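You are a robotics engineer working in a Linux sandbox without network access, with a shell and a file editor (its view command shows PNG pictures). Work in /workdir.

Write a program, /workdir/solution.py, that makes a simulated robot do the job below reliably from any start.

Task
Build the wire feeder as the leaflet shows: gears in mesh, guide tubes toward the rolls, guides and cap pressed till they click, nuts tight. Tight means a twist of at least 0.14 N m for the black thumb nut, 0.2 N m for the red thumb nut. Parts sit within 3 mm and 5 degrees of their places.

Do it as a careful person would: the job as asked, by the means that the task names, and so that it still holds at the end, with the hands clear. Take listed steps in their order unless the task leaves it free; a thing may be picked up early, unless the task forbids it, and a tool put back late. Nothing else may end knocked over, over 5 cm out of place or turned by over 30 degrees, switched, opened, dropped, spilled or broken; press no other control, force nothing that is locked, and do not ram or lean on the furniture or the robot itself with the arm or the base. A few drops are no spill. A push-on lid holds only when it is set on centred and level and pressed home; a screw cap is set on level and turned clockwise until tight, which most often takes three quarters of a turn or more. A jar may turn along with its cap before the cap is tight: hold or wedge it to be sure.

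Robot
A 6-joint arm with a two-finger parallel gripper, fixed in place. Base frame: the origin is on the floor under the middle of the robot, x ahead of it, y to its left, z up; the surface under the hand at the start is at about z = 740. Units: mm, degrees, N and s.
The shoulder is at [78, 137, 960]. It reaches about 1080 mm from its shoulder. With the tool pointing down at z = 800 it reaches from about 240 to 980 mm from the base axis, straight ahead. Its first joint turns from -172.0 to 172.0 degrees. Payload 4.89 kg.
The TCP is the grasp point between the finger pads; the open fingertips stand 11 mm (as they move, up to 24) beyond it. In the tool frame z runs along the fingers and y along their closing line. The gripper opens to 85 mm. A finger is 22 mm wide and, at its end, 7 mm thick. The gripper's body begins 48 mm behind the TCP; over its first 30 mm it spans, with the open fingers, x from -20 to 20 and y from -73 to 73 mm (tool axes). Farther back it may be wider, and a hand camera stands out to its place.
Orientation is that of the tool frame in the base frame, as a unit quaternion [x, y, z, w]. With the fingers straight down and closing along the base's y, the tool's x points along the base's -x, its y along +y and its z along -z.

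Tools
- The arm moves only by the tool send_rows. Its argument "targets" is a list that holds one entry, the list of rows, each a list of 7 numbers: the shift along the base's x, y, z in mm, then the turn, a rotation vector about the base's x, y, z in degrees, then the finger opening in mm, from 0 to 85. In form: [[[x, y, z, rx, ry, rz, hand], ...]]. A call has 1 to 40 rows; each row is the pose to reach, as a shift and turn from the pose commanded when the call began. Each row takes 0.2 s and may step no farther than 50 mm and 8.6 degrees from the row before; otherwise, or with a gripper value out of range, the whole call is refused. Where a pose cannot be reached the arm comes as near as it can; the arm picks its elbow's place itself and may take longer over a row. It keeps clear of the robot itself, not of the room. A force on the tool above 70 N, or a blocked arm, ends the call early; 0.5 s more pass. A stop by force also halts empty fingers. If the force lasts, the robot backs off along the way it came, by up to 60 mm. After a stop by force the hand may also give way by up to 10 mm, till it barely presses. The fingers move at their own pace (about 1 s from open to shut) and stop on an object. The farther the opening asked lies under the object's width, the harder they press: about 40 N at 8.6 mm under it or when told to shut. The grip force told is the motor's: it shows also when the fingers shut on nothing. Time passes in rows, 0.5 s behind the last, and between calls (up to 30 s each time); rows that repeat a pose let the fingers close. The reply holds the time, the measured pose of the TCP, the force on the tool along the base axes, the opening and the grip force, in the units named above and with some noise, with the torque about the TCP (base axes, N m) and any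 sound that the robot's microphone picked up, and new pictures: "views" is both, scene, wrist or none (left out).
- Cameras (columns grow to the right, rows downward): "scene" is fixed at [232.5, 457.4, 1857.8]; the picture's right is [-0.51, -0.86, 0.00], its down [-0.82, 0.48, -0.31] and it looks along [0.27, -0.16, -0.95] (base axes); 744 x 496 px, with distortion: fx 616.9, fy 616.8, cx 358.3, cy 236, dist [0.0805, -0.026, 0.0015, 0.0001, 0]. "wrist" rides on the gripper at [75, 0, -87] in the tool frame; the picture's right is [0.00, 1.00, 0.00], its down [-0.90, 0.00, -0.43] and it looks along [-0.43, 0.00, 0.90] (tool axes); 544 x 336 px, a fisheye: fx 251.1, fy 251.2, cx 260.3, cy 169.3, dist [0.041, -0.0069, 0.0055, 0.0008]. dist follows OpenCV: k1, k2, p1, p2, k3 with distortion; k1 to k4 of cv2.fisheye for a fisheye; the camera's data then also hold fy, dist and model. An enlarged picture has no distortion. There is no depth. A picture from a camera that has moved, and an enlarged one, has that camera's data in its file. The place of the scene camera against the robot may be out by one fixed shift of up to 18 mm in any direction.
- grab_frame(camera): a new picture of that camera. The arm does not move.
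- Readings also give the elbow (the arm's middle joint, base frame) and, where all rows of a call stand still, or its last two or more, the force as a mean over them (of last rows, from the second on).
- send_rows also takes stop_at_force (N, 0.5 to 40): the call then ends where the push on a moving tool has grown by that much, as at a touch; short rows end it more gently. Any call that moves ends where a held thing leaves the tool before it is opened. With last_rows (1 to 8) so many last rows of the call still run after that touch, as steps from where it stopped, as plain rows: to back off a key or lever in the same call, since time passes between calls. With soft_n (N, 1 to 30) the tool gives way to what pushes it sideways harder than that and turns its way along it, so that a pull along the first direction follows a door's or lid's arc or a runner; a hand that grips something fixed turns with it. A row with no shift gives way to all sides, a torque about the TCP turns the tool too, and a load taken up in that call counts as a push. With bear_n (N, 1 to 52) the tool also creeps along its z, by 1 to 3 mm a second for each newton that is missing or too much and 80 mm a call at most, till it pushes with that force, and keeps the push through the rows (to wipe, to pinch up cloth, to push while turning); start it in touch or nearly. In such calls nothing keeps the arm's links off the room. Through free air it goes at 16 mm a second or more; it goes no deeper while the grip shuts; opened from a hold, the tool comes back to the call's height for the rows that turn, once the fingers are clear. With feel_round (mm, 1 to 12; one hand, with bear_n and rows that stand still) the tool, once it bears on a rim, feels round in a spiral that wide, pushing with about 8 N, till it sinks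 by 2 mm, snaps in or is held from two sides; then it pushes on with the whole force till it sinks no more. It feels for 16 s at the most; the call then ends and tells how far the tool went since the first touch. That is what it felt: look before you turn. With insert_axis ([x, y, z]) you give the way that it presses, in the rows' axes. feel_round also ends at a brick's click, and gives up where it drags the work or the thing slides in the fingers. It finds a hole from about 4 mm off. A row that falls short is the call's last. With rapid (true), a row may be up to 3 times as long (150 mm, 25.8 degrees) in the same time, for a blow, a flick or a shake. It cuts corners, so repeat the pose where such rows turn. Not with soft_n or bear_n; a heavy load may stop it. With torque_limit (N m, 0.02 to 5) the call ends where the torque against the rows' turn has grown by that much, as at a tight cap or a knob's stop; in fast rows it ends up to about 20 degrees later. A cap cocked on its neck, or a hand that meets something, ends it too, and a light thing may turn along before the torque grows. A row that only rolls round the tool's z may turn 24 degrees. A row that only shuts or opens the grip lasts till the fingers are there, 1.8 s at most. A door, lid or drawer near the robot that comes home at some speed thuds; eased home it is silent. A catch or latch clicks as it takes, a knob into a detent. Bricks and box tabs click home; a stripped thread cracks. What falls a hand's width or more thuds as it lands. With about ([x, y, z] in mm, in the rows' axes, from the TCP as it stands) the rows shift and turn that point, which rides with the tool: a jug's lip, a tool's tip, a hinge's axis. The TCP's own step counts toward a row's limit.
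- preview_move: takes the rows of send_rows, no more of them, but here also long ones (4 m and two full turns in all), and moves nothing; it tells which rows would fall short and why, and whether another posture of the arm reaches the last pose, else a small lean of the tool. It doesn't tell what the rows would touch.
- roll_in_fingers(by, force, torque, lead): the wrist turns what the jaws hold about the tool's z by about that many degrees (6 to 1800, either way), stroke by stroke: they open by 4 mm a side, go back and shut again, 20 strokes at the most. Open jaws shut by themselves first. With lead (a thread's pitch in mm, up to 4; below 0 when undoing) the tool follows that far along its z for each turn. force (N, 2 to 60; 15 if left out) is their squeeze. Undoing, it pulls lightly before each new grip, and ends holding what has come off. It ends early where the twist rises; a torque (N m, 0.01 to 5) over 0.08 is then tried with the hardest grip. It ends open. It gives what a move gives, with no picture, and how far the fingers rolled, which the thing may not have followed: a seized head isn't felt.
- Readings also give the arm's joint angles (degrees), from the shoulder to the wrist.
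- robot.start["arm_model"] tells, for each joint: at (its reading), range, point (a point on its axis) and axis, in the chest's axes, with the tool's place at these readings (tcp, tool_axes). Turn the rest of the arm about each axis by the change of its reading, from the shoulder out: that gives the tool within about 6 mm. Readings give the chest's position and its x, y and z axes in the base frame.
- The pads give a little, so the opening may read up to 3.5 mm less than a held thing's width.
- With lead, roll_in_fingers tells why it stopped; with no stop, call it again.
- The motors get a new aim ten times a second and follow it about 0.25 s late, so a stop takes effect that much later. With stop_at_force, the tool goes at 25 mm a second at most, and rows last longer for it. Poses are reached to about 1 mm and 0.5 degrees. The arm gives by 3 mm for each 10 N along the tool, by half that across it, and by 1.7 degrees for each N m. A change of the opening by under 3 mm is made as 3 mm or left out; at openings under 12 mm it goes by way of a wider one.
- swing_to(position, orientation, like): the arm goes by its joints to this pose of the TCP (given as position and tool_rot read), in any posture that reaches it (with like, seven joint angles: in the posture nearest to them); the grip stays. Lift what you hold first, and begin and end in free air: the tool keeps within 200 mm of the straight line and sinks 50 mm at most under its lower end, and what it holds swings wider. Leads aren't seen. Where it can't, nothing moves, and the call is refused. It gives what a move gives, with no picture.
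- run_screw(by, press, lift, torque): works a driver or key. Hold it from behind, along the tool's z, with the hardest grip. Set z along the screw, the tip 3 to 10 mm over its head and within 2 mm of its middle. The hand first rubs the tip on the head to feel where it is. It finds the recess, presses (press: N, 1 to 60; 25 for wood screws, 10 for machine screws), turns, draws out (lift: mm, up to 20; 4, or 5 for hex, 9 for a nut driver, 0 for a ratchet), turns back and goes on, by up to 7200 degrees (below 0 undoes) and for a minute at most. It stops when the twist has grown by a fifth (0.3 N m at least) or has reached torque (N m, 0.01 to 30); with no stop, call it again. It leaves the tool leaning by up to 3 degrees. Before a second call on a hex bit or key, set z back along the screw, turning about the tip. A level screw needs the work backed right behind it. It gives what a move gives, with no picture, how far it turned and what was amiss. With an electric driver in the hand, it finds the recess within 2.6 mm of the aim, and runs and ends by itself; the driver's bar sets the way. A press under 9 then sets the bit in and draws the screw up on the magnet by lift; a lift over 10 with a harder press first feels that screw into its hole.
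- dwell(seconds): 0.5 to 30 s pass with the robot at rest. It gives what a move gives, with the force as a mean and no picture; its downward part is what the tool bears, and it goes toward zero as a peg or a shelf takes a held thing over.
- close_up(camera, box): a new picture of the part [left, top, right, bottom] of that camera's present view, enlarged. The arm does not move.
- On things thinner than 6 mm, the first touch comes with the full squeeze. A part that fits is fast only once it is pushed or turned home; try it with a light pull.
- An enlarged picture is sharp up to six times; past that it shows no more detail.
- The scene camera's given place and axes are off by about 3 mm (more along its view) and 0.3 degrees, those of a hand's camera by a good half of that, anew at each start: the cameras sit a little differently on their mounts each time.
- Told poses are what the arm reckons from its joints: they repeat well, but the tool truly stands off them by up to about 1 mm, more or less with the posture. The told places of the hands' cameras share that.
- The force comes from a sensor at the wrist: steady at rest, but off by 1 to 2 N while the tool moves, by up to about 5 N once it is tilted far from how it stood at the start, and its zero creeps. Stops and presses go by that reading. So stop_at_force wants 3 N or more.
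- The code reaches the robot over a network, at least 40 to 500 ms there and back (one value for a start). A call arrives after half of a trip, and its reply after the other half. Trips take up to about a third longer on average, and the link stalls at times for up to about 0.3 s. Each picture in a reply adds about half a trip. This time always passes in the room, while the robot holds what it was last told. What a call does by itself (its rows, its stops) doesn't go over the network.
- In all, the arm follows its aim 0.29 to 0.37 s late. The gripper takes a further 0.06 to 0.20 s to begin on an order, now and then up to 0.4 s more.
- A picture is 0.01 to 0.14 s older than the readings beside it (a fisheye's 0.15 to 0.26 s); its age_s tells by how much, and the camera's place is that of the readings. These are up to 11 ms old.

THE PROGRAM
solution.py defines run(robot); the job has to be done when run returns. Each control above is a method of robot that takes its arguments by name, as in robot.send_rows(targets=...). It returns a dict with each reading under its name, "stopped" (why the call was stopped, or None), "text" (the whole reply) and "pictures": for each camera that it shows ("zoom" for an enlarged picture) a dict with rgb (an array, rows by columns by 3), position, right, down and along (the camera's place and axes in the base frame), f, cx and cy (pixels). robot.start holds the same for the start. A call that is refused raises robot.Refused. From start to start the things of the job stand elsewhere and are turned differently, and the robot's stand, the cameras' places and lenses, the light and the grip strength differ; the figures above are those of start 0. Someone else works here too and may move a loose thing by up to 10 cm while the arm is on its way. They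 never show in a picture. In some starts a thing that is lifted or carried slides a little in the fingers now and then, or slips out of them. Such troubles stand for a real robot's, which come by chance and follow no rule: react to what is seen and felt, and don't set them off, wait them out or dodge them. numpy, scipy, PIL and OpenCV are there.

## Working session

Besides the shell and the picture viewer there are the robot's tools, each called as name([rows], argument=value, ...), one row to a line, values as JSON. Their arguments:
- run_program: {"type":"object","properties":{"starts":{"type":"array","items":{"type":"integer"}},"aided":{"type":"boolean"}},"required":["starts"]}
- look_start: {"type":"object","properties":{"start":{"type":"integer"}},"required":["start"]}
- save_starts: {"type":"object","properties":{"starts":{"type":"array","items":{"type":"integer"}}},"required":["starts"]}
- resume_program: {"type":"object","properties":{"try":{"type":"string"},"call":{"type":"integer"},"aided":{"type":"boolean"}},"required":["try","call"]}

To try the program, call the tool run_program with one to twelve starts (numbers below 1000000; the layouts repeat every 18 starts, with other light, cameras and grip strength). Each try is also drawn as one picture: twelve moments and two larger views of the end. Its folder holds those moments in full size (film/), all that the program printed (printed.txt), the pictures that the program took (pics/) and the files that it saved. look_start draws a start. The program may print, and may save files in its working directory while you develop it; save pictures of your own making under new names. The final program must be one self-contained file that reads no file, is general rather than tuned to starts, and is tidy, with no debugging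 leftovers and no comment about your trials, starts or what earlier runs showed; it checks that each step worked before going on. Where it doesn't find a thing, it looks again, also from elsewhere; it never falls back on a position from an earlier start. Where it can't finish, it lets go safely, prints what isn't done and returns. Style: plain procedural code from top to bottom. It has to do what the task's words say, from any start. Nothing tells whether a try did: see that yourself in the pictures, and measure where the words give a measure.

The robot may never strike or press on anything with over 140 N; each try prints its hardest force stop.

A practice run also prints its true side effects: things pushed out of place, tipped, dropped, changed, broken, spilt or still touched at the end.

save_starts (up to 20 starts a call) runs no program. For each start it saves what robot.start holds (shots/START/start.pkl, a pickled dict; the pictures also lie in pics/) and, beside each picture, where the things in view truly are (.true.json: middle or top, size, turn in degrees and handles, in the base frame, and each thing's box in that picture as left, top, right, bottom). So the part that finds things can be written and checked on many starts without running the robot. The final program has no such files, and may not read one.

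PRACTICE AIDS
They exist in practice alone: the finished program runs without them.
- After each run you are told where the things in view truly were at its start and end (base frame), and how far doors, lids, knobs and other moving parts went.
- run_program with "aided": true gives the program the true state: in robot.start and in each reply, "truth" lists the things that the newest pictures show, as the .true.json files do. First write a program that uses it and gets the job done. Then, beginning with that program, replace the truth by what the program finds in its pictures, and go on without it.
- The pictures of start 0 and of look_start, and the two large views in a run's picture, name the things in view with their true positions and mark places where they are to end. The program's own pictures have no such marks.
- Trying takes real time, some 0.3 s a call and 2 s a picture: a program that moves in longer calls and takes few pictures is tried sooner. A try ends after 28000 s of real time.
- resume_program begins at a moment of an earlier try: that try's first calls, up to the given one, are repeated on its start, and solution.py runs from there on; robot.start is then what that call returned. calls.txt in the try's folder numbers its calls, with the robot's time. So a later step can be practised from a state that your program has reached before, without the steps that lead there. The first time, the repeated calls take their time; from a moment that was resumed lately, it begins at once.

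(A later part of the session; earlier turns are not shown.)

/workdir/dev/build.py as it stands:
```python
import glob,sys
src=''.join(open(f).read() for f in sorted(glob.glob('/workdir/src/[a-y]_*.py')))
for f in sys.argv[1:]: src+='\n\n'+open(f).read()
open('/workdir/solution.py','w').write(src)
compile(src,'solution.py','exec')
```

```bash
cd /workdir && python3 dev/build.py && cmp solution.py dev/final_candidate_1.py && wc solution.py && awk 'length>120' solution.py | wc -l && python3 -c "import ast;ast.parse(open('solution.py').read())" && ls runs | tail -5
```

```text
 1807 11155 84573 solution.py
0
056_start160
056_start161
056_start162
056_start163
056_start164
```

```bash
cd /workdir && sed -n 1,420p solution.py
```

```text
"""Assembles the wire feeder in the leaflet's order.

Poses are 4x4 matrices in the base frame, in mm and degrees. Every part is found by fitting
a small edge model to pictures of the hand camera: on the table, in the fingers and in its seat.
"""
from functools import cache
from types import SimpleNamespace

import cv2
import numpy as np
from scipy.spatial import ConvexHull
from scipy.spatial.transform import Rotation

TABLE = 740.0
PLATE_HEIGHT = 58.3
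LEFT_WALL, BACK_WALL = 630.0, 458.0  # from the feeder, which stands in the middle of a bench in a corner of the room

rig = SimpleNamespace()


# ---------------------------------------------------------------- poses

def shift(x=0.0, y=0.0, z=0.0):
    pose = np.eye(4)
    pose[:3, 3] = x, y, z
    return pose


def turn(x=0.0, y=0.0, z=0.0):
    """The pose that turns by this rotation vector."""
    pose = np.eye(4)
    pose[:3, :3] = Rotation.from_rotvec([x, y, z], degrees=True).as_matrix()
    return pose


def rotvec(pose):
    return Rotation.from_matrix(pose[:3, :3]).as_rotvec(degrees=True)


def inverse(pose):
    return np.linalg.inv(pose)


def apply(pose, points):
    return np.asarray(points, float) @ pose[:3, :3].T + pose[:3, 3]


def nudged(pose, step):
    """The pose shifted by step[:3] and turned in place by step[3:], both in its parent's axes."""
    result = turn(*step[3:]) @ pose
    result[:3, 3] = pose[:3, 3] + step[:3]
    return result


def difference(pose, other):
    """The step that nudges the other pose to this one."""
    return np.r_[pose[:3, 3] - other[:3, 3], rotvec(pose @ inverse(other))]


def heading(vector):
    return np.degrees(np.arctan2(vector[1], vector[0]))


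def wrap(angle, period=360.0):
    return (angle + period / 2) % period - period / 2


def angle_between(a, b):
    return np.degrees(np.arccos(np.clip(np.dot(a, b), -1, 1)))


def length(vector):
    return float(np.linalg.norm(vector))


DOWN = turn(y=180)


# ---------------------------------------------------------------- shapes

def disc(radius, x=0.0, y=0.0, corners=32):
    angles = np.linspace(0, 2 * np.pi, corners, endpoint=False)
    return np.c_[x + radius * np.cos(angles), y + radius * np.sin(angles)]


def oblong(width, depth, x=0.0, y=0.0):
    return np.array([[-1, -1], [1, -1], [1, 1], [-1, 1]]) * [width / 2, depth / 2] + [x, y]


def teeth(count, pitch_radius):
    """The outline of a toothed wheel."""
    tooth = np.array([[-2.6, -1.55, 0], [0, -1.3, 0], [2, -0.55, 0], [2, 0.55, 0], [0, 1.3, 0], [-2.6, 1.55, 0]])
    tooth[:, 0] += pitch_radius
    return np.vstack([apply(turn(z=360 * k / count), tooth)[:, :2] for k in range(count)])


def edge_points(start, end, spacing, faces=np.zeros(6)):
    """Rows of point, direction and, for an edge that shows only in outline, its two faces' normals."""
    size = length(end - start)
    count = max(1, int(size / spacing))
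    along = (np.arange(count) + 0.7) / (count + 0.4)
    return np.c_[start + along[:, None] * (end - start), np.tile(np.r_[(end - start) / size, faces], (count, 1))]


def rim(outline, z, spacing=1.5):
    """A closed flat edge that hides nothing."""
    corners = np.c_[outline, np.full(len(outline), z)]
    edges = [edge_points(a, b, spacing) for a, b in zip(corners, np.roll(corners, -1, 0))]
    return {'edges': np.vstack(edges), 'solids': []}


def prism(outline, bottom, top, spacing=1.5, show='bottom top sides'):
    """A convex upright solid with those of its edges that are named in show."""
    sides = np.roll(outline, -1, 0) - outline
    normals = np.c_[sides[:, 1], -sides[:, 0], np.zeros(len(sides))] / np.hypot(*sides.T)[:, None]
    planes = np.r_[np.c_[normals, -(normals[:, :2] * outline).sum(1)], [[0, 0, 1, -top], [0, 0, -1, bottom]]]
    edges = [np.zeros((0, 12))]
    edges += [rim(outline, z, spacing)['edges'] for name, z in (('bottom', bottom), ('top', top)) if name in show]
    if 'sides' in show:
        for corner, before, after in zip(outline, np.roll(normals, 1, 0), normals):
            faces = np.r_[before, after] if before @ after > 0.5 else np.zeros(6)
            edges.append(edge_points(np.r_[corner, bottom], np.r_[corner, top], spacing, faces))
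    return {'edges': np.vstack(edges), 'solids': [planes]}


def moved(shape, pose):
    edges = (shape['edges'].reshape(-1, 4, 3) @ pose[:3, :3].T).reshape(-1, 12)
    edges[:, :3] += pose[:3, 3]
    back = inverse(pose)
    return {'edges': edges, 'solids': [planes @ back for planes in shape['solids']]}


def joined(*shapes):
    return {'edges': np.vstack([shape['edges'] for shape in shapes]),
            'solids': [planes for shape in shapes for planes in shape['solids']]}


def unhidden(points, eye, solids, margin):
    """Which of the points an eye sees past the solids, when these are grown by the margin."""
    seen = np.ones(len(points), bool)
    for planes in solids:
        outside = points @ planes[:, :3].T + planes[:, 3] - margin
        rate = (eye - points) @ planes[:, :3].T + 1e-9
        crossing = -outside / rate
        seen &= np.where(rate < 0, crossing, 0).max(1).clip(0) >= np.where(rate > 0, crossing, 1).min(1)
    return seen


def visible_edges(shape, eye, screens=()):
    """The edge points that an eye sees past the shape's own solids and the screens."""
    edges = shape['edges']
    rays = eye - edges[:, :3]
    edges = edges[(rays * edges[:, 6:9]).sum(1) * (rays * edges[:, 9:12]).sum(1) <= 0]
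    edges = edges[unhidden(edges[:, :3], eye, shape['solids'], -0.2)]
    return edges[unhidden(edges[:, :3], eye, screens, 0.8), :6]


# ---------------------------------------------------------------- the kit
# A part's origin is the middle of its foot (an arm's: the foot of its stud hole), with z up.
# The plate's origin is the middle of its top, with x toward OUT and y toward the studs.

DRIVE = (0.0, -43.9)
SHAFTS = ((-30.0, -31.1), (30.0, -31.1))
STUDS = ((-30.0, 33.45), (30.0, 33.45))
SOCKETS = ((-78.0, -12.5), (0.0, -12.5), (78.0, -12.5))
PIN_BEHIND_STUD = 20.0
POST_HEIGHT = 28.0

PLATE = joined(
    rim(oblong(200, 155), 0, 8),
    *[rim(disc(4, x, y, 16), 0.3) for x in (-90, 90) for y in (-67.5, 67.5)],
    *[rim(oblong(12.6, 18.6, *at), 0) for at in SOCKETS],
    *[prism(disc(4.5, *at, 8), 0, POST_HEIGHT, show='') for at in (DRIVE, *SHAFTS, *STUDS)])
HOUSING = joined(prism(oblong(200, 155), -PLATE_HEIGHT, 0, show=''), prism(oblong(48, 46, 123, 35), -52, -5, show=''))
BODY = joined(HOUSING, prism(oblong(110, 116, 0, 2), 0, 38, show=''), prism(oblong(170, 20, 0, -12.5), 0, 38, show=''))

LEAFLET_SLOPE = 60.0
LEAFLET = joined(moved(prism(oblong(420, 304, 0, 152), -1, 0, 10, show='top'), shift(z=1) @ turn(x=LEAFLET_SLOPE)),
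                 prism(oblong(420, 200, 0, 150), 0, 1, show=''))


def toothed(count, pitch_radius, bore):
    """The toothed disc of a wheel, with the outline of its bore."""
    return joined(rim(teeth(count, pitch_radius), 8), rim(teeth(count, pitch_radius), 0), rim(bore, 0),
                  prism(disc(pitch_radius - 2.6), 0, 8, show=''), prism(disc(pitch_radius + 2.6), 0.3, 0.9, show=''))


def tube(start, end):
    """A guide's tube, from start to end along its x."""
    return moved(prism(disc(2.75, corners=16), start, end, 1.0, 'sides'), shift(z=24) @ turn(y=90))


def guide_block(spacing, show):
    """The 12 x 18 x 44 block of a guide, less what its bevels take off the outline."""
    return prism(oblong(11.6, 17.6), 0.2, 43.8, spacing, show)


def guide_shape(tube_from, tube_to):
    return joined(guide_block(1.0, 'bottom top'), guide_block(2.5, 'sides'), tube(tube_from, tube_to))


def guide_twins(tube_from, tube_to):
    details = [guide_block(0.7, 'bottom top'), joined(guide_block(1.0, ''), tube(tube_from, tube_to))]
    return details, [np.eye(4), shift(z=44) @ turn(x=180), shift(z=48) @ turn(x=180)]


def nut_shape(bore):
    return joined(prism(disc(12.8), 4.5, 16), prism(disc(8.5), 0, 4.5, show='bottom'),
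                  rim(disc(bore, corners=24), 16), rim(disc(bore, corners=24), 0))


SHAPES = {
    'pinion': joined(toothed(12, 12, oblong(8.1, 8.1)), prism(disc(8), 8, 19.5, show='top sides'),
                     rim(oblong(8.1, 8.1), 19.5, 0.7)),
    'gear': joined(toothed(20, 20, disc(4.2, corners=24)), prism(oblong(15, 15), 8, 20, 1.0, show='top sides'),
                   rim(disc(4.2, corners=24), 20)),
    'cap': joined(prism(disc(9), 0, 14), rim(disc(8), 15), rim(disc(3.4, corners=14), 0)),
    'inlet guide': guide_shape(6, 27),
    'centre guide': guide_shape(-10, 10),
    'outlet guide': guide_shape(6, 27),
    'roll': joined(prism(disc(18.5, corners=48), 0, 12), *[rim(oblong(15.8, 15.8), z, 1.2) for z in (0, 12)]),
    'black nut': nut_shape(3.2),
    'red nut': nut_shape(4.3),
    'arm': joined(prism(oblong(30, 47.6, 0, 5.7), 0, 21.5), prism(oblong(18, 26.6, 0, -26.8), 21.5, 25.5, show='top'),
                  prism(disc(13, 0, -33), 10.7, 20.7, show='bottom sides'), rim(disc(4.4, corners=24), 21.5),
                  rim(disc(3.4, 0, PIN_BEHIND_STUD, 20), 21.5), rim(disc(4.3, 0, -33, 16), 26.2)),
}

# The details that tell apart those poses of a part that give nearly the same picture, and these poses.
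TWINS = {
    'pinion': ([rim(oblong(8.1, 8.1), 19.5, 0.7)], [turn(z=angle) for angle in range(0, 90, 30)]),
    'gear': ([prism(oblong(15, 15), 8, 20, 1.0)], [turn(z=angle) for angle in range(0, 90, 18)]),
    'inlet guide': guide_twins(6, 27),
    'centre guide': guide_twins(-10, 10),
    'outlet guide': guide_twins(6, 27),
}

# After how many degrees round its z a part looks the same again; 0 for a round one.
PERIODS = {'pinion': 90, 'gear': 90, 'cap': 0, 'inlet guide': 360, 'centre guide': 180, 'outlet guide': 360,
           'roll': 90, 'black nut': 0, 'red nut': 0, 'arm': 360}

MIDDLES = {'pinion': (0, 0, 10), 'gear': (0, 0, 10), 'cap': (0, 0, 7.5), 'inlet guide': (0, 0, 22),
           'centre guide': (0, 0, 22), 'outlet guide': (0, 0, 22), 'roll': (0, 0, 6), 'black nut': (0, 0, 8),
           'red nut': (0, 0, 8), 'arm': (0, -8, 13)}

# The ways in which a part can rest on a level face: its tilt from upright, and those of its sides that may be down.
ROUND_STANCES = {0: [0], 180: [0], 90: range(0, 360, 15)}
TUBE_STANCES = {0: [0], 90: [90, 270, 180], 180: [0], 46: [0], 140: [0]}
STANCES = {'pinion': {0: [0], 180: [0], 117: range(15, 360, 30)},
           'gear': {0: [0], 180: [0], 140: range(0, 360, 90), 90: range(9, 360, 18)},
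           'inlet guide': TUBE_STANCES, 'outlet guide': TUBE_STANCES,
           'centre guide': {0: [0], 90: [90, 270, 37, 143, 217, 323], 180: [0]},
           'cap': ROUND_STANCES, 'roll': ROUND_STANCES, 'black nut': ROUND_STANCES, 'red nut': ROUND_STANCES,
           'arm': {0: [0], 175: [90], 90: [0, 180, 90]}}

# The tilts from which a toothed wheel that is set down on its edge settles upright.
SETTLING_TILTS = {'pinion': (20, 35), 'gear': (30, 45)}

# The kinds that a tint points to, with its logarithmic ranges, against the table, of lightness,
# of red over green and of blue over green.
TINTS = [
    (['cap'], (-0.6, 2), (0.05, 0.5), (-4, -0.9)),
    (['red nut'], (-2, 1), (0.5, 3), (-0.6, 0.3)),
    (['centre guide'], (-2, 1), (-2, -0.22), (0.3, 2)),
    (['outlet guide'], (-1.2, 1), (0.07, 0.35), (-0.85, -0.33)),
    (['gear'], (0.1, 2), (0.03, 0.2), (-0.33, -0.12)),
    (['inlet guide'], (0.35, 2), (-0.1, 0.1), (-0.11, 0.1)),
    (['arm'], (-1, 0.25), (-0.15, 0.04), (-0.45, -0.11)),
    (['pinion', 'black nut', 'roll'], (-4, -0.5), (-0.2, 0.2), (-0.15, 0.2)),
    (['pinion', 'black nut', 'roll'], (-4, -0.4), (-0.2, 0.2), (-0.15, 0.2)),
    (['roll'], (-4, -0.22), (-0.1, 0.15), (-0.25, 0.1)),
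]

# The logarithms of red over green and of blue over green, against the table, of the parts that are not grey.
HUES = {'gear': (0.07, -0.17), 'cap': (0.21, -1.11), 'centre guide': (-0.43, 0.59), 'outlet guide': (0.14, -0.45),
        'arm': (-0.02, -0.21), 'red nut': (1.02, -0.07)}


# ---------------------------------------------------------------- fitting shapes to pictures

def project(shot, points):
    """Pixels of points that are given in the camera's frame."""
    return shot['f'] * points[..., :2] / np.maximum(points[..., 2:3], 1.0) + shot['centre']


def sample(image, pixels):
    pixels = pixels.astype(np.float32)
    return cv2.remap(image, pixels[..., 0], pixels[..., 1], cv2.INTER_LINEAR, borderMode=cv2.BORDER_REPLICATE)


def inside(shot, pixels, margin=3):
    return ((pixels > margin) & (pixels < np.array(shot['rgb'].shape[1::-1]) - margin)).all(-1)


def tones(rgb):
    """The picture on a scale on which dark and bright edges compare, whatever the exposure."""
    image = np.sqrt(rgb.astype(np.float32) + 4)
    return cv2.GaussianBlur(image / np.median(image), (0, 0), 0.9)


def edges_in_view(shot, shape, pose, screens=()):
    """Visible edge points in the shape's frame, with their pixels and their unit normals in the picture."""
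    to_camera = inverse(shot['camera']) @ pose
    solids = [planes @ pose for planes in (*shot['screens'], *screens)]
    edges = visible_edges(shape, inverse(to_camera)[:3, 3], solids)
    pixels = project(shot, apply(to_camera, edges[:, :3]))
    along = project(shot, apply(to_camera, edges[:, :3] + edges[:, 3:])) - pixels
    size = np.hypot(*along.T) + 1e-9
    keep = inside(shot, pixels) & (size > 0.3 * shot['f'] / max(length(to_camera[:3, 3]), 1))
    return edges[keep, :3], pixels[keep], (along[:, ::-1] * [1, -1] / size[:, None])[keep]


def tones_across(shot, pixels, normals, steps):
    """The picture's tones at these steps along the normal of each pixel."""
    line = pixels[:, None] + steps[:, None] * normals[:, None]
    return sum(sample(shot['tones'], line + k * (normals[:, ::-1] * [1, -1])[:, None]) for k in (-2, 0, 2)) / 3


def clearness(slope):
    """From 0 for a slope of the tones that is mere grain to 1 for a sure edge."""
    return np.clip((slope - 0.008) / 0.03, 0, 1)


def nearest_edges(shot, pixels, normals, reach):
    """For each pixel: how far along its normal, within reach, the picture has an edge, and how clear it is."""
    steps = np.arange(-np.ceil(reach) - 1.5, np.ceil(reach) + 2, 0.5)
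    profile = tones_across(shot, pixels, normals, steps)
    slope = np.linalg.norm(profile[:, 2:] - profile[:, :-2], axis=2)
    steps = steps[2:-2]
    before, middle, after = slope[:, :-2], slope[:, 1:-1], slope[:, 2:]
    peaks = np.sqrt(middle) * (middle >= before) * (middle >= after) * np.exp(-0.5 * (steps / reach) ** 2)
    best = np.arange(len(pixels)), peaks.argmax(1)
    bend = np.minimum(before[best] - 2 * middle[best] + after[best], -1e-9)
    offsets = steps[best[1]] + 0.25 * np.clip((before[best] - after[best]) / bend, -2, 2)
    return offsets, clearness(middle[best]) * (peaks[best] > 0)


def adjust(shots, shape, locate, spread, reaches, screens=()):
    """Least squares over edge points, with reaches in mm.

    locate(shot, x) gives the camera's and the shape's pose; spread is the prior of each entry of x (0: fixed).
    Returns x and the share of the edge points that lie on an edge of the picture.
    """
    spread = np.array(spread, float)
    free = np.flatnonzero(spread)
    x = np.zeros(len(spread))
    share = 0.0
    for reach in reaches:
        matrix, vector = np.diag(spread[free] ** -2), -x[free] / spread[free] ** 2
        support = []
        for shot in shots:
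            camera, pose = locate(shot, x)
            points, pixels, normals = edges_in_view({**shot, 'camera': camera}, shape, pose, screens)
            if len(points) < 8:
                continue
            scale = shot['f'] / np.median(apply(inverse(camera) @ pose, points)[:, 2])
            window = max(reach * scale, 1.5)
            offsets, clear = nearest_edges(shot, pixels, normals, window)
            slopes = []
            for k in free:
                camera, pose = locate(shot, x + 0.01 * np.eye(len(x))[k])
                slopes.append(((project(shot, apply(inverse(camera) @ pose, points)) - pixels) * normals).sum(1) * 100)
            slopes = np.array(slopes).T
            weights = clear / (1 + (offsets / (0.4 * window)) ** 2) / (0.4 * scale) ** 2
            matrix += slopes.T @ (slopes * weights[:, None])
            vector += slopes.T @ (offsets * weights)
            support.append(clear * (np.abs(offsets) < max(0.35 * scale, 1.0)))
        if not support:
            return x, 0.0
        x[free] += np.linalg.solve(matrix, vector)
        share = float(np.concatenate(support).mean())
    return x, share


COARSE, FINE = (4, 3, 3, 2, 2), (1.5, 1.5, 1.0, 1.0, 0.7, 0.5, 0.5, 0.5)  # reaches, round by round


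def fit(shots, shape, pose, spread, reaches=FINE, screens=(), axes=np.eye(4), about=(0, 0, 0)):
    """Refines a pose. spread: how far it may shift along and turn about the given axes, round its point about."""
    pivot = axes.copy()
    pivot[:3, 3] = apply(pose, about)
    rest = inverse(pivot) @ pose

    def locate(shot, x):
        return shot['camera'], pivot @ nudged(np.eye(4), x) @ rest

    x, share = adjust(shots, shape, locate, spread, reaches, screens)
    return locate(shots[0], x)[1], share


def agreement(shot, shape, pose):
    """How well the picture bears out the shape's edges; one that a highlight beside it outshines counts half."""
    _, pixels, normals = edges_in_view(shot, shape, pose)
    if len(pixels) < 8:
        return 0.0
    steps = np.linspace(-0.3, 0.3, 7) * shot['f'] / length((pose - shot['camera'])[:3, 3])
    rise = tones_across(shot, pixels, normals, steps + 0.5) - tones_across(shot, pixels, normals, steps - 0.5)
    present = clearness(np.linalg.norm(rise, axis=2).max(1)).mean()
    return (present + fit([shot], shape, pose, [0.01, 0, 0, 0, 0, 0], (0.7,))[1]) / 2


def edge_maps(shot, cell):
    """How clearly the picture, shrunk to cells of that many pixels, has an edge in each of twelve directions."""
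    image = cv2.resize(shot['tones'], None, fx=1 / cell, fy=1 / cell, interpolation=cv2.INTER_AREA)
    dx, dy = cv2.Scharr(image, -1, 1, 0) / 16, cv2.Scharr(image, -1, 0, 1) / 16
    maps = []
    for angle in np.arange(12) * np.pi / 12:
        across = np.linalg.norm(dx * np.cos(angle) + dy * np.sin(angle), axis=2)
        along = np.linalg.norm(dy * np.cos(angle) - dx * np.sin(angle), axis=2)
        clear = np.maximum(across - 1.5 * along, 0).astype(np.float32)
        maps.append(np.pad(cv2.GaussianBlur(clear / (clear + 0.06), (0, 0), 0.7), 1))
    return np.array(maps)


def matches(shot, shape, poses, offsets, step, screens=()):
    """How well the picture's edges bear out each of the poses at each of the offsets, which lie about step mm apart."""
    to_camera = inverse(shot['camera'])
    cell = max(1.0, 0.6 * step * shot['f'] / apply(to_camera, poses[0][:3, 3])[2])
    maps = edge_maps(shot, cell)
    moves = (offsets @ to_camera[:3, :3].T).astype(np.float32)
```

```bash
cd /workdir && sed -n 420,900p solution.py
```

```text
    moves = (offsets @ to_camera[:3, :3].T).astype(np.float32)
    scores = np.zeros((len(poses), len(offsets)), np.float32)
    for pose, row in zip(poses, scores):
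        points, _, normals = edges_in_view(shot, shape, pose, screens)
        if len(points) < 12:
            continue
        cells = (project(shot, apply(to_camera @ pose, points).astype(np.float32)[:, None] + moves) + 0.5) / cell + 1
        cells = np.clip(cells, 0, np.array(maps.shape[:0:-1]) - 1).astype(int)
        direction = np.round(np.arctan2(normals[:, 1], normals[:, 0]) * 12 / np.pi).astype(int) % 12
        row[:] = maps[direction[:, None], cells[..., 1], cells[..., 0]].sum(0) / (len(points) + 10)
    return scores


def best_matches(shots, shape, poses, offsets, step, screens=()):
    """Each of the poses at the best of the offsets; the best first."""
    scores = sum(matches(shot, shape, poses, offsets, step, screens) for shot in shots)
    return [shift(*offsets[scores[k].argmax()]) @ poses[k] for k in np.argsort(-scores.max(1), kind='stable')]


def search(shot, shape, poses, offsets, step, screens=()):
    """The one of the poses, at the one of the offsets, that the picture bears out best."""
    return best_matches([shot], shape, poses, offsets, step, screens)[0]


def grid(span, step, first=(1, 0, 0), second=(0, 1, 0)):
    """Offsets in the plane of two directions, up to span from the middle."""
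    marks = np.arange(-span, span + step / 2, step)
    pairs = np.array([(a, b) for a in marks for b in marks if np.hypot(a, b) <= span + step / 2])
    return pairs @ np.array([first, second], float)


def spun(pose, angles, about=(0, 0, 0)):
    """The pose turned by each of the angles round the upright through its point about."""
    pivot = shift(*apply(pose, about))
    return [pivot @ turn(z=angle) @ inverse(pivot) @ pose for angle in angles]


# ---------------------------------------------------------------- the arm and what it must keep clear of

def read_arm(model, chest):
    """The lengths of the arm, from its model."""
    points, across = np.array(model['point']) + chest, np.array(model['axis'][1])

    def offset(a, b):
        return length(np.cross(a - b, across))

    tcp = np.array(model['tcp']) + chest
    rig.shoulder = points[0]
    rig.upper_arm, rig.forearm = offset(points[1], points[3]), offset(points[3], points[4])
    rig.side_step = float((points[5] - points[0]) @ across)
    rig.wrist_step = abs((points[6] - points[5]) @ model['axis'][5])
    rig.hand_length = abs((tcp - points[5]) @ model['axis'][6])


def posture(tool):
    """For a tool pose: the reach that is left, the roll of the last joint, and balls that fill the links."""
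    axis = tool[:3, 2]
    wrist = tool[:3, 3] - rig.hand_length * axis - rig.shoulder
    base = np.radians(heading(wrist)) - np.arcsin(min(1, rig.side_step / np.hypot(*wrist[:2])))
    across, up = np.array([-np.sin(base), np.cos(base), 0]), np.array([0, 0, 1.0])
    back = np.cross(across, axis)
    back /= length(back)
    end = wrist + rig.wrist_step * back - rig.side_step * across
    span = length(end)
    roll = np.degrees(np.arctan2(np.cross(back, tool[:3, 0]) @ axis, back @ tool[:3, 0]))
    along = (span ** 2 + rig.upper_arm ** 2 - rig.forearm ** 2) / (2 * span)
    elbow = (along * end + np.sqrt(max(rig.upper_arm ** 2 - along ** 2, 0)) * np.cross(end, across)) / span
    centres = [wrist + 70 * axis, wrist + 10 * axis, wrist - 25 * axis, wrist + rig.wrist_step * back,
               end + 0.5 * rig.side_step * across, end + 1.15 * rig.side_step * across]
    centres += [end + k * (elbow - end) for k in np.linspace(0, 1, 8)]
    balls = np.c_[np.array(centres) + rig.shoulder, [55, 72, 72] + [80] * 3 + [90] * 8]
    folded = min(span - 260, np.hypot(*wrist[:2]) - 240)
    return min(rig.upper_arm + rig.forearm - span, folded), roll, np.degrees(base), balls


def reachable(tool, spare=8.0, roll_limit=168.0):
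    reach, roll, _, _ = posture(tool)
    return reach > spare and abs(roll) < roll_limit


def fingertip(gap):
    """How far the fingertips stand beyond the TCP at this opening."""
    return 24.5 - 57.15 + np.sqrt(57.15 ** 2 - (gap / 2 - 5.2) ** 2)


def lattice(xs, ys, zs, radius):
    return np.array([(x, y, z, radius) for x in xs for y in ys for z in zs])


@cache
def hand_balls(gap):
    """Balls that cover the hand, in the tool frame."""
    tip, half = fingertip(gap), gap / 2
    finger = np.vstack([
        lattice(np.linspace(-10, 10, 6), half + np.array([1, 6]), tip - np.array([1, 5, 10, 16, 23, 30]), 1),
        lattice((-6, 0, 6), [half + 11.5], tip - np.array([8, 14, 20, 27, 34]), 1.5),
        lattice((-7, 7), half + np.array([8, 22]), [tip - 46], 8),
        lattice((-10, 10), [half / 2 + 10], [tip / 2 - 50], 10),
        lattice([0], [half / 2 + 40], [tip - 64], 12),
        lattice([0], [half / 4 + 50], [tip - 80], 13)])
    body = np.vstack([lattice([0], (-17, 17), (-68, -88), 25), lattice([0], [0], (-122, -150), 45),
                      [(81, 0, -99, 24), (55, 0, -113, 14), (-42, 0, -94, 21), (-42, 0, -112, 21)]])
    return np.vstack([finger, finger * [1, -1, 1, 1], body])


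def hand_screens(gap):
    """The fingers as solids that hide things from the hand camera, in the tool frame."""
    tip, half = fingertip(gap), gap / 2
    parts = []
    for side in (-1, 1):
        parts += [prism(oblong(22, 7, 0, side * (half + 3.5)), tip - 38, tip, show=''),
                  prism(oblong(16, 7, 0, side * (half + 10)), tip - 38, tip - 6, show=''),
                  prism(oblong(30, 60, 0, side * (half + 30)), tip - 80, tip - 36, show='')]
    return joined(*parts)


def block(pose, x, y, width, depth, bottom, top, rounding=0.0):
    """An obstacle: an upright block in the pose's frame, whose corners are rounded by that radius."""
    middle = pose @ shift(x, y, (bottom + top) / 2)
    return inverse(middle), np.array([width / 2 - rounding, depth / 2 - rounding, (top - bottom) / 2, rounding])


def post(pose, x, y, radius, bottom, top):
    return block(pose, x, y, 2 * radius, 2 * radius, bottom, top, radius)


def clearance(balls, obstacles):
    """The least distance between the balls and the obstacles; below zero where they overlap."""
    if not obstacles:
        return np.inf
    frames, sizes = np.array([o[0] for o in obstacles]), np.array([o[1] for o in obstacles])[:, None]
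    local = np.abs(balls[:, :3] @ frames[:, :3, :3].transpose(0, 2, 1) + frames[:, None, :3, 3]) - sizes[..., :3]
    flat = np.linalg.norm(local[..., :2].clip(0), axis=2) + local[..., :2].max(2).clip(None, 0) - sizes[..., 3]
    gaps = np.hypot(flat.clip(0), local[..., 2].clip(0)) + np.maximum(flat, local[..., 2]).clip(None, 0)
    return float((gaps - balls[:, 3]).min())


def carried(pose, balls):
    return np.c_[apply(pose, balls[:, :3]), balls[:, 3]]


def part_blocks(kind, pose):
    """A part as obstacles."""
    if kind == 'arm':
        return [block(pose, 0, 6, 30, 48, 0, 21.5), post(pose, 0, -33, 13, 10, 26.5),
                block(pose, 0, -27, 18, 27, 21, 25.5)]
    if 'guide' in kind:
        tube = block(pose, 0, 0, 22, 5.5, 21, 27) if kind == 'centre guide' else block(pose, 17, 0, 22, 5.5, 21, 27)
        return [block(pose, 0, 0, 12, 18, 0, 44), tube]
    if kind == 'gear':
        return [post(pose, 0, 0, 22, 0, 8), block(pose, 0, 0, 15, 15, 8, 20)]
    if kind == 'pinion':
        return [post(pose, 0, 0, 14, 0, 8), post(pose, 0, 0, 8, 8, 19.5)]
    radius, height = {'cap': (9, 15), 'roll': (18.5, 12)}.get(kind, (13, 16))
    return [post(pose, 0, 0, radius, 0, height)]


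def part_balls(kind):
    """Balls that outline a part, in its frame."""
    return np.c_[SHAPES[kind]['edges'][::6, :3], np.ones(len(SHAPES[kind]['edges'][::6]))]


def leaflet_blocks(pose):
    """The leaflet as obstacles: its sloping sheet, its flat foot and the room for a prop between them."""
    return [block(pose @ turn(x=LEAFLET_SLOPE), 0, 154, 424, 312, -6, 2), block(pose, 0, 125, 424, 250, 0, 3),
            block(pose, 0, 120, 340, 150, 0, 80)]


def obstacles(without=None):
    """The walls, the feeder with all that is on it, the leaflet and the loose parts."""
    found = []
    if rig.plate is not None:
        found += [block(rig.bench, -LEFT_WALL - 500, 0, 1000, 4000, -900, 1500)]
        found += [block(rig.bench, 0, BACK_WALL + 500, 4000, 1000, -900, 1500)]
        found += [block(rig.plate, 0, 0, 200, 155, -PLATE_HEIGHT, 0)]
        found += [block(rig.plate, 123, 35, 48, 46, -PLATE_HEIGHT, -5)]
        found += [post(rig.plate, *at, 4.5, 0, POST_HEIGHT) for at in (DRIVE, *SHAFTS, *STUDS)]
        found += [post(rig.plate, x, y + PIN_BEHIND_STUD, 3, 0, 11) for x, y in STUDS]
    if rig.leaflet is not None:
        found += leaflet_blocks(rig.leaflet)
    for part in rig.loose + rig.fitted:
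        if part is not without:
            found += part_blocks(part.kind, part.pose)
    return found


def room(tool, balls, things):
    """How far the arm, with these balls round its hand, stays from the things and the table."""
    balls = np.vstack([carried(tool, balls), posture(tool)[3]])
    return min(clearance(balls, things), float((balls[:, 2] - balls[:, 3]).min() - rig.table) + 2.0)


# ---------------------------------------------------------------- moving

GIVE = 0.3  # mm by which the arm yields for each newton along the tool


def note(reply):
    """Takes over the readings of a reply."""
    rig.reply = reply
    rig.tool = shift(*reply['position'])
    rig.tool[:3, :3] = Rotation.from_quat(reply['tool_rot']).as_matrix()
    rig.gap = reply['finger_gap']
    sounds = [line for line in reply['text'].splitlines() if line.startswith('heard')]
    rig.clicks += any('snap' in sound or 'click' in sound for sound in sounds)
    return reply


def send(poses, openings=None, **options):
    """One call through the poses. rig.aim follows the commanded pose, which the rows count from."""
    openings = openings or [rig.opening] * len(poses)
    rows = [[*(pose[:3, 3] - rig.aim[:3, 3]), *rotvec(pose @ inverse(rig.aim)), opening]
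            for pose, opening in zip(poses, openings)]
    reply = note(rig.robot.send_rows(targets=[[[float(value) for value in row] for row in rows]], **options))
    aim, rig.opening = poses[-1], openings[-1]
    if reply['stopped'] and 'torque_limit' in options:
        aim = rig.tool
    elif reply['stopped']:
        legs = zip([rig.aim] + poses, poses)
        path = [nudged(a, k * difference(b, a)) for a, b in legs for k in np.linspace(0, 1, 21)]
        aim = min(path, key=lambda pose: length(difference(rig.tool, pose)))
    if 'bear_n' in options:
        aim = aim @ shift(z=(inverse(aim) @ rig.tool)[2, 3] + GIVE * pushing())
    miss = difference(rig.tool, aim)
    if 'feel_round' in options:
        aim = nudged(aim, miss * [1, 1, 0, 0, 0, 0])
    elif length(reply['contact_force']) < 2.5 and (length(miss[:3]) > 2 or length(miss[3:]) > 1):
        aim = rig.tool
    elif length(reply['contact_force']) < 2.5 and length(rows[-1][:3]) > 1:
        aim = shift(*0.4 * miss[:3]) @ aim
    rig.aim = aim.copy()
    return reply


def pushing():
    """The force with which the tool pushes along its fingers."""
    return -float(rig.tool[:3, 2] @ rig.reply['contact_force'])


def lean_and_spin(tool):
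    """An orientation as a lean from straight down and a spin that the last joint can follow without a jump."""
    axis = np.cross([0, 0, -1], tool[:3, 2])
    lean = axis / max(length(axis), 1e-9) * angle_between([0, 0, -1], tool[:3, 2])
    spin = rotvec(turn(*-lean) @ tool @ inverse(DOWN))[2]
    _, roll, base, _ = posture(tool)
    return np.r_[lean[:2], base - roll + wrap(spin - base + roll)]


def between(start, end, step=40.0, angle=7.0):
    """Poses on the straight way from start (left out) to end."""
    a, b = (np.r_[pose[:3, 3], lean_and_spin(pose)] for pose in (start, end))
    count = int(max(1, np.ceil(length(b[:3] - a[:3]) / step), np.ceil(length(b[3:] - a[3:]) / angle)))
    stops = [a + (b - a) * k / count for k in range(1, count + 1)]
    return [shift(*s[:3]) @ turn(s[3], s[4], 0) @ turn(z=s[5]) @ DOWN for s in stops]


def follow(poses, **options):
    """Moves through the poses; returns the reply of the call that came last."""
    for first in range(0, len(poses), 20):
        reply = send(poses[first:first + 20], **options)
        if reply['stopped']:
            break
    return reply


def glide(goal, step=40.0, rest=1, **options):
    """Goes straight to the goal, and rests there for that many rows."""
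    return follow(between(rig.aim, goal, step) + [goal] * rest, **options)


def set_opening(opening):
    rig.opening = float(np.clip(opening, 0, 85))
    return send([rig.aim] * 2)


def drawn_in(pose, height):
    """The pose raised to the height, and drawn toward the shoulder as far as the reach requires."""
    pose = shift(z=max(0, height - pose[2, 3])) @ pose
    inward = (rig.shoulder - pose[:3, 3]) * [1, 1, 0]
    for _ in range(20):
        if posture(pose)[0] > 10 or length(inward) < 500:
            break
        pose = shift(*(10 * inward / length(inward))) @ pose
    return pose


def moving_balls():
    """The hand and what it holds, in the tool frame."""
    balls = hand_balls(max(rig.gap, rig.opening))
    return balls if rig.held is None else np.vstack([balls, carried(rig.held.grip, part_balls(rig.held.kind))])


def route(start, goal):
    """The corners of a clear way from start to goal, or None."""
    balls, things = moving_balls(), obstacles()
    ends = [(pose[:3, 3], room(pose, balls, things)) for pose in (start, goal)]

    def clear(pose, margin, grace):
        needed = min([margin] + [own - 1 + 0.15 * max(length(pose[:3, 3] - at) - grace, 0) for at, own in ends])
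        return reachable(pose, 3, 173) and room(pose, balls, things) > needed

    ways = [[goal]]
    for height in rig.table + np.array([60, 90, 130, 170, 220, 280, 350]):
        up, down = drawn_in(start, height), drawn_in(goal, height)
        ways.append([up, down, goal])
        for back in (80, 200):
            middle = between(up, down, step=20)
            ways.append([up, drawn_in(shift(x=-back) @ middle[len(middle) // 2], height), down, goal])
            ways.append([up, shift(x=-back) @ up, shift(x=-back) @ down, down, goal])
    ways.sort(key=lambda way: sum(length((b - a)[:3, 3]) for a, b in zip([start] + way, way)))
    for margin, grace in ((14, 0), (12, 45), (6, 45)):
        for way in ways:
            if all(clear(pose, margin, grace) for a, b in zip([start] + way, way) for pose in between(a, b, 12, 6)):
                return way
    return None


def travel(goal):
    """Goes to the pose by a clear way; tells whether it got there."""
    way = route(rig.aim, goal)
    if way is None:
        return False
    poses = [pose for a, b in zip([rig.aim] + way, way) for pose in between(a, b)]
    if not follow(poses + [goal] * 2)['stopped'] and 2 < length((rig.tool - goal)[:3, 3]) < 20:
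        glide(goal, stop_at_force=8)
    return not rig.reply['stopped'] and length((rig.tool - goal)[:3, 3]) < 4


# ---------------------------------------------------------------- taking pictures

def camera_pose(picture):
    pose = shift(*picture['position'])
    pose[:3, :3] = Rotation.from_matrix(np.array([picture['right'], picture['down'], picture['along']]).T).as_matrix()
    return pose


def fisheye(points):
    """Pixels in the hand camera's plain view of points in its frame."""
    lens, aside = rig.lens, np.hypot(points[:, 0], points[:, 1]) + 1e-9
    angle = np.arctan2(aside, points[:, 2])
    angle = angle * (1 + sum(k * angle ** (2 * n + 2) for n, k in enumerate(lens['dist'])))
    return points[:, :2] * (angle / aside)[:, None] * [lens['f'], lens['fy']] + [lens['cx'], lens['cy']]


def snapshot(target, radius):
    """An enlarged picture of all within radius of the target point."""
    middle = apply(inverse(rig.tool @ rig.mount @ rig.mount_error), target)
    right = np.cross([0, 1, 0], middle)
    down = np.cross(middle, right)
    around = [middle + side * radius * axis / length(axis) for axis in (right, down) for side in (-1, 1)]
    pixels = fisheye(np.array(around))
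    limit = np.array(rig.lens['rgb'].shape[1::-1])
    box = np.r_[np.clip(pixels.min(0), 0, limit - 40), np.clip(pixels.max(0), 40, limit)]
    picture = rig.robot.close_up(camera='wrist', box=[int(round(value)) for value in box])['pictures']['zoom']
    told = shift(*-rig.camera_offset) @ camera_pose(picture)
    tool = told @ inverse(rig.mount)
    return {'rgb': picture['rgb'], 'tones': tones(picture['rgb']), 'f': float(picture['f']),
            'centre': np.array([picture['cx'], picture['cy']], np.float32), 'told': told, 'tool': tool,
            'read': rig.tool, 'camera': told @ rig.mount_error, 'screens': moved(hand_screens(rig.gap), tool)['solids'],
            'target': np.array(target), 'radius': radius}


def wake(robot):
    """Sets up what is known before the first move."""
    rig.robot, rig.clicks = robot, 0
    note(robot.start)
    read_arm(robot.start['arm_model'], np.array(robot.start['chest position']))
    rig.aim, rig.opening = rig.tool.copy(), 85.0
    rig.lens = robot.start['pictures']['wrist']
    rig.mount, rig.mount_error, rig.camera_offset = inverse(rig.tool) @ camera_pose(rig.lens), np.eye(4), np.zeros(3)
    rig.table, rig.plate, rig.leaflet, rig.held = TABLE, None, None, None
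    rig.loose, rig.fitted, rig.dropped, rig.surveys, rig.far_shots, rig.misses = [], [], set(), 0, [], []


# ---------------------------------------------------------------- looking round

# Leans of the hand, sideways and away from the shoulder.
VIEW_LEANS = [(0, away) for away in (0, -10, -20, -30, -40, 15, 30)] + [(-25, -20), (25, -20), (-25, -40), (25, -40)]


def viewpoints(target, distance, ahead=10.0):
    """Clear tool poses that show the target from that distance, seen that many degrees ahead; the best first."""
    bearing = heading(target - rig.shoulder)
    camera = rig.mount[:3, 3] + distance * np.array([-np.sin(np.radians(ahead)), 0, np.cos(np.radians(ahead))])
    balls, things, spin_now = moving_balls(), obstacles(), lean_and_spin(rig.aim)[2]
    in_the_way = [planes for shape, pose in ((HOUSING, rig.plate), (LEAFLET, rig.leaflet)) if pose is not None
                  for planes in moved(shape, pose)['solids']]
    options = []
    for lean in VIEW_LEANS:
        for spin in range(-150, 151, 30):
            pose = shift(*target) @ turn(z=bearing) @ turn(*lean) @ turn(z=spin) @ DOWN @ shift(*-camera)
            seen = unhidden(target + [0, 0, 1] + grid(20, 5), (pose @ rig.mount)[:3, 3], in_the_way, 0).mean()
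            effort = length(lean) + abs(lean[0]) + 0.1 * abs(bearing + spin - spin_now) + 0.05 * abs(spin)
            options.append((effort - 150 * seen, pose))
    for _, pose in sorted(options, key=lambda option: option[0]):
        if reachable(pose, 15) and room(pose, balls, things) > 15:
            yield pose


def view(target, distance, radius, ahead=10.0, skip=0):
    """Moves the camera over the target and takes a picture; None where there is no way."""
    for number, pose in enumerate(viewpoints(np.array(target, float), distance, ahead)):
        if number >= skip and travel(pose):
            return snapshot(target, radius)
    return None


def plan_view(shot, origin, half_width, half_depth, scale=1.0):
    """The picture as seen from above on the plane of origin: colours, what is in view, and the points."""
    xs, ys = (np.arange(-half, half, 1 / scale) for half in (half_width, half_depth))
    points = apply(origin, np.stack([*np.meshgrid(xs, ys), np.zeros((len(ys), len(xs)))], -1))
    pixels = project(shot, apply(inverse(shot['camera']), points))
    return sample(shot['rgb'], pixels).astype(np.float32), inside(shot, pixels, 2), points


def blobs(mask, least, most):
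    """The masks of the connected patches whose areas lie between least and most."""
    count, labels, stats, _ = cv2.connectedComponentsWithStats(mask.astype(np.uint8))
    return [labels == k for k in range(1, count) if least <= stats[k, cv2.CC_STAT_AREA] <= most]


def plate_in(shot, target):
    """The plate's pose, from its two outer blue sockets, or None."""
    image, seen, points = plan_view(shot, shift(*target), 300, 400)
    blue = seen & (image[..., 2] > 1.5 * image[..., 0] + 8) & (image[..., 2] > 1.2 * image[..., 1])
    spots = [points[blob].mean(0) for blob in blobs(blue, 100, 450)]
    best, best_share = None, 0.6
    for a in spots:
        for b in spots:
            if abs(length(b - a) - 2 * SOCKETS[2][0]) < 8:
                pose = shift(*(a + b) / 2) @ turn(z=heading(b - a)) @ shift(y=-SOCKETS[1][1])
                pose, share = fit([shot], PLATE, pose, [5, 5, 10, 0, 0, 3], (4, 4, 3, 2, 1.5))
                if share > best_share:
                    best, best_share = pose, share
    return best


def find_feeder():
    """Looks over the table till the plate of the feeder shows."""
    for x, y in [(x, y) for x in (660, 500, 800) for y in (200, -120, -450)]:
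        target = np.array([x, y, TABLE + PLATE_HEIGHT])
        shot = view(target, 410, 230)
        rig.plate = None if shot is None else plate_in(shot, target)
        if rig.plate is not None:
            rig.table, rig.bench = rig.plate[2, 3] - PLATE_HEIGHT, rig.plate.copy()
            rig.far_shots.append(shot)
            return True
    return False


def find_leaflet():
    """Finds the leaflet that stands behind the feeder, so that the arm can keep clear of it."""
    foot = rig.plate @ shift(0, 200, -PLATE_HEIGHT)
    offsets = np.array([(x, y, 0) for x in range(-220, 221, 4) for y in range(-80, 81, 4)]) @ foot[:3, :3].T
    for aside in (0, 100, -100):
        shot = view(apply(foot, [aside, -10, 30]), 480, 300, ahead=22)
        if shot is not None:
            pose = search(shot, LEAFLET, spun(foot, range(-24, 25, 2)), offsets, 4)
            pose, share = fit([shot], LEAFLET, pose, [8, 8, 0, 0, 0, 3], (6, 6, 4, 3, 3, 2, 2))
            if share > 0.5:
                rig.leaflet = pose
                rig.far_shots.append(shot)
                return True
    return False


def align_readings(shots):
    """Splits the camera's told place, against the tool's, into its mount and an offset that is fixed in the room."""
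    matrix = np.vstack([np.c_[np.eye(3), shot['read'][:3, :3]] for shot in shots])
    gaps = np.concatenate([(shot['told'] - shot['read'])[:3, 3] for shot in shots])
    rig.camera_offset, place = np.split(np.linalg.lstsq(matrix, gaps, rcond=None)[0], 2)
    turns = [(inverse(shot['read']) @ shot['told'])[:3, :3] for shot in shots]
    rig.mount = shift(*place) @ turn(*Rotation.from_matrix(turns).mean().as_rotvec(degrees=True))
    for shot in shots:
        shot['told'] = shift(*-rig.camera_offset) @ shot['told']


def calibrate():
    """Finds how the hand camera truly sits, and the plate, from views of the plate from all sides."""
    middle = apply(rig.plate, [0, -10, 0])
    spin_now = heading(middle - rig.shoulder) - 10
```

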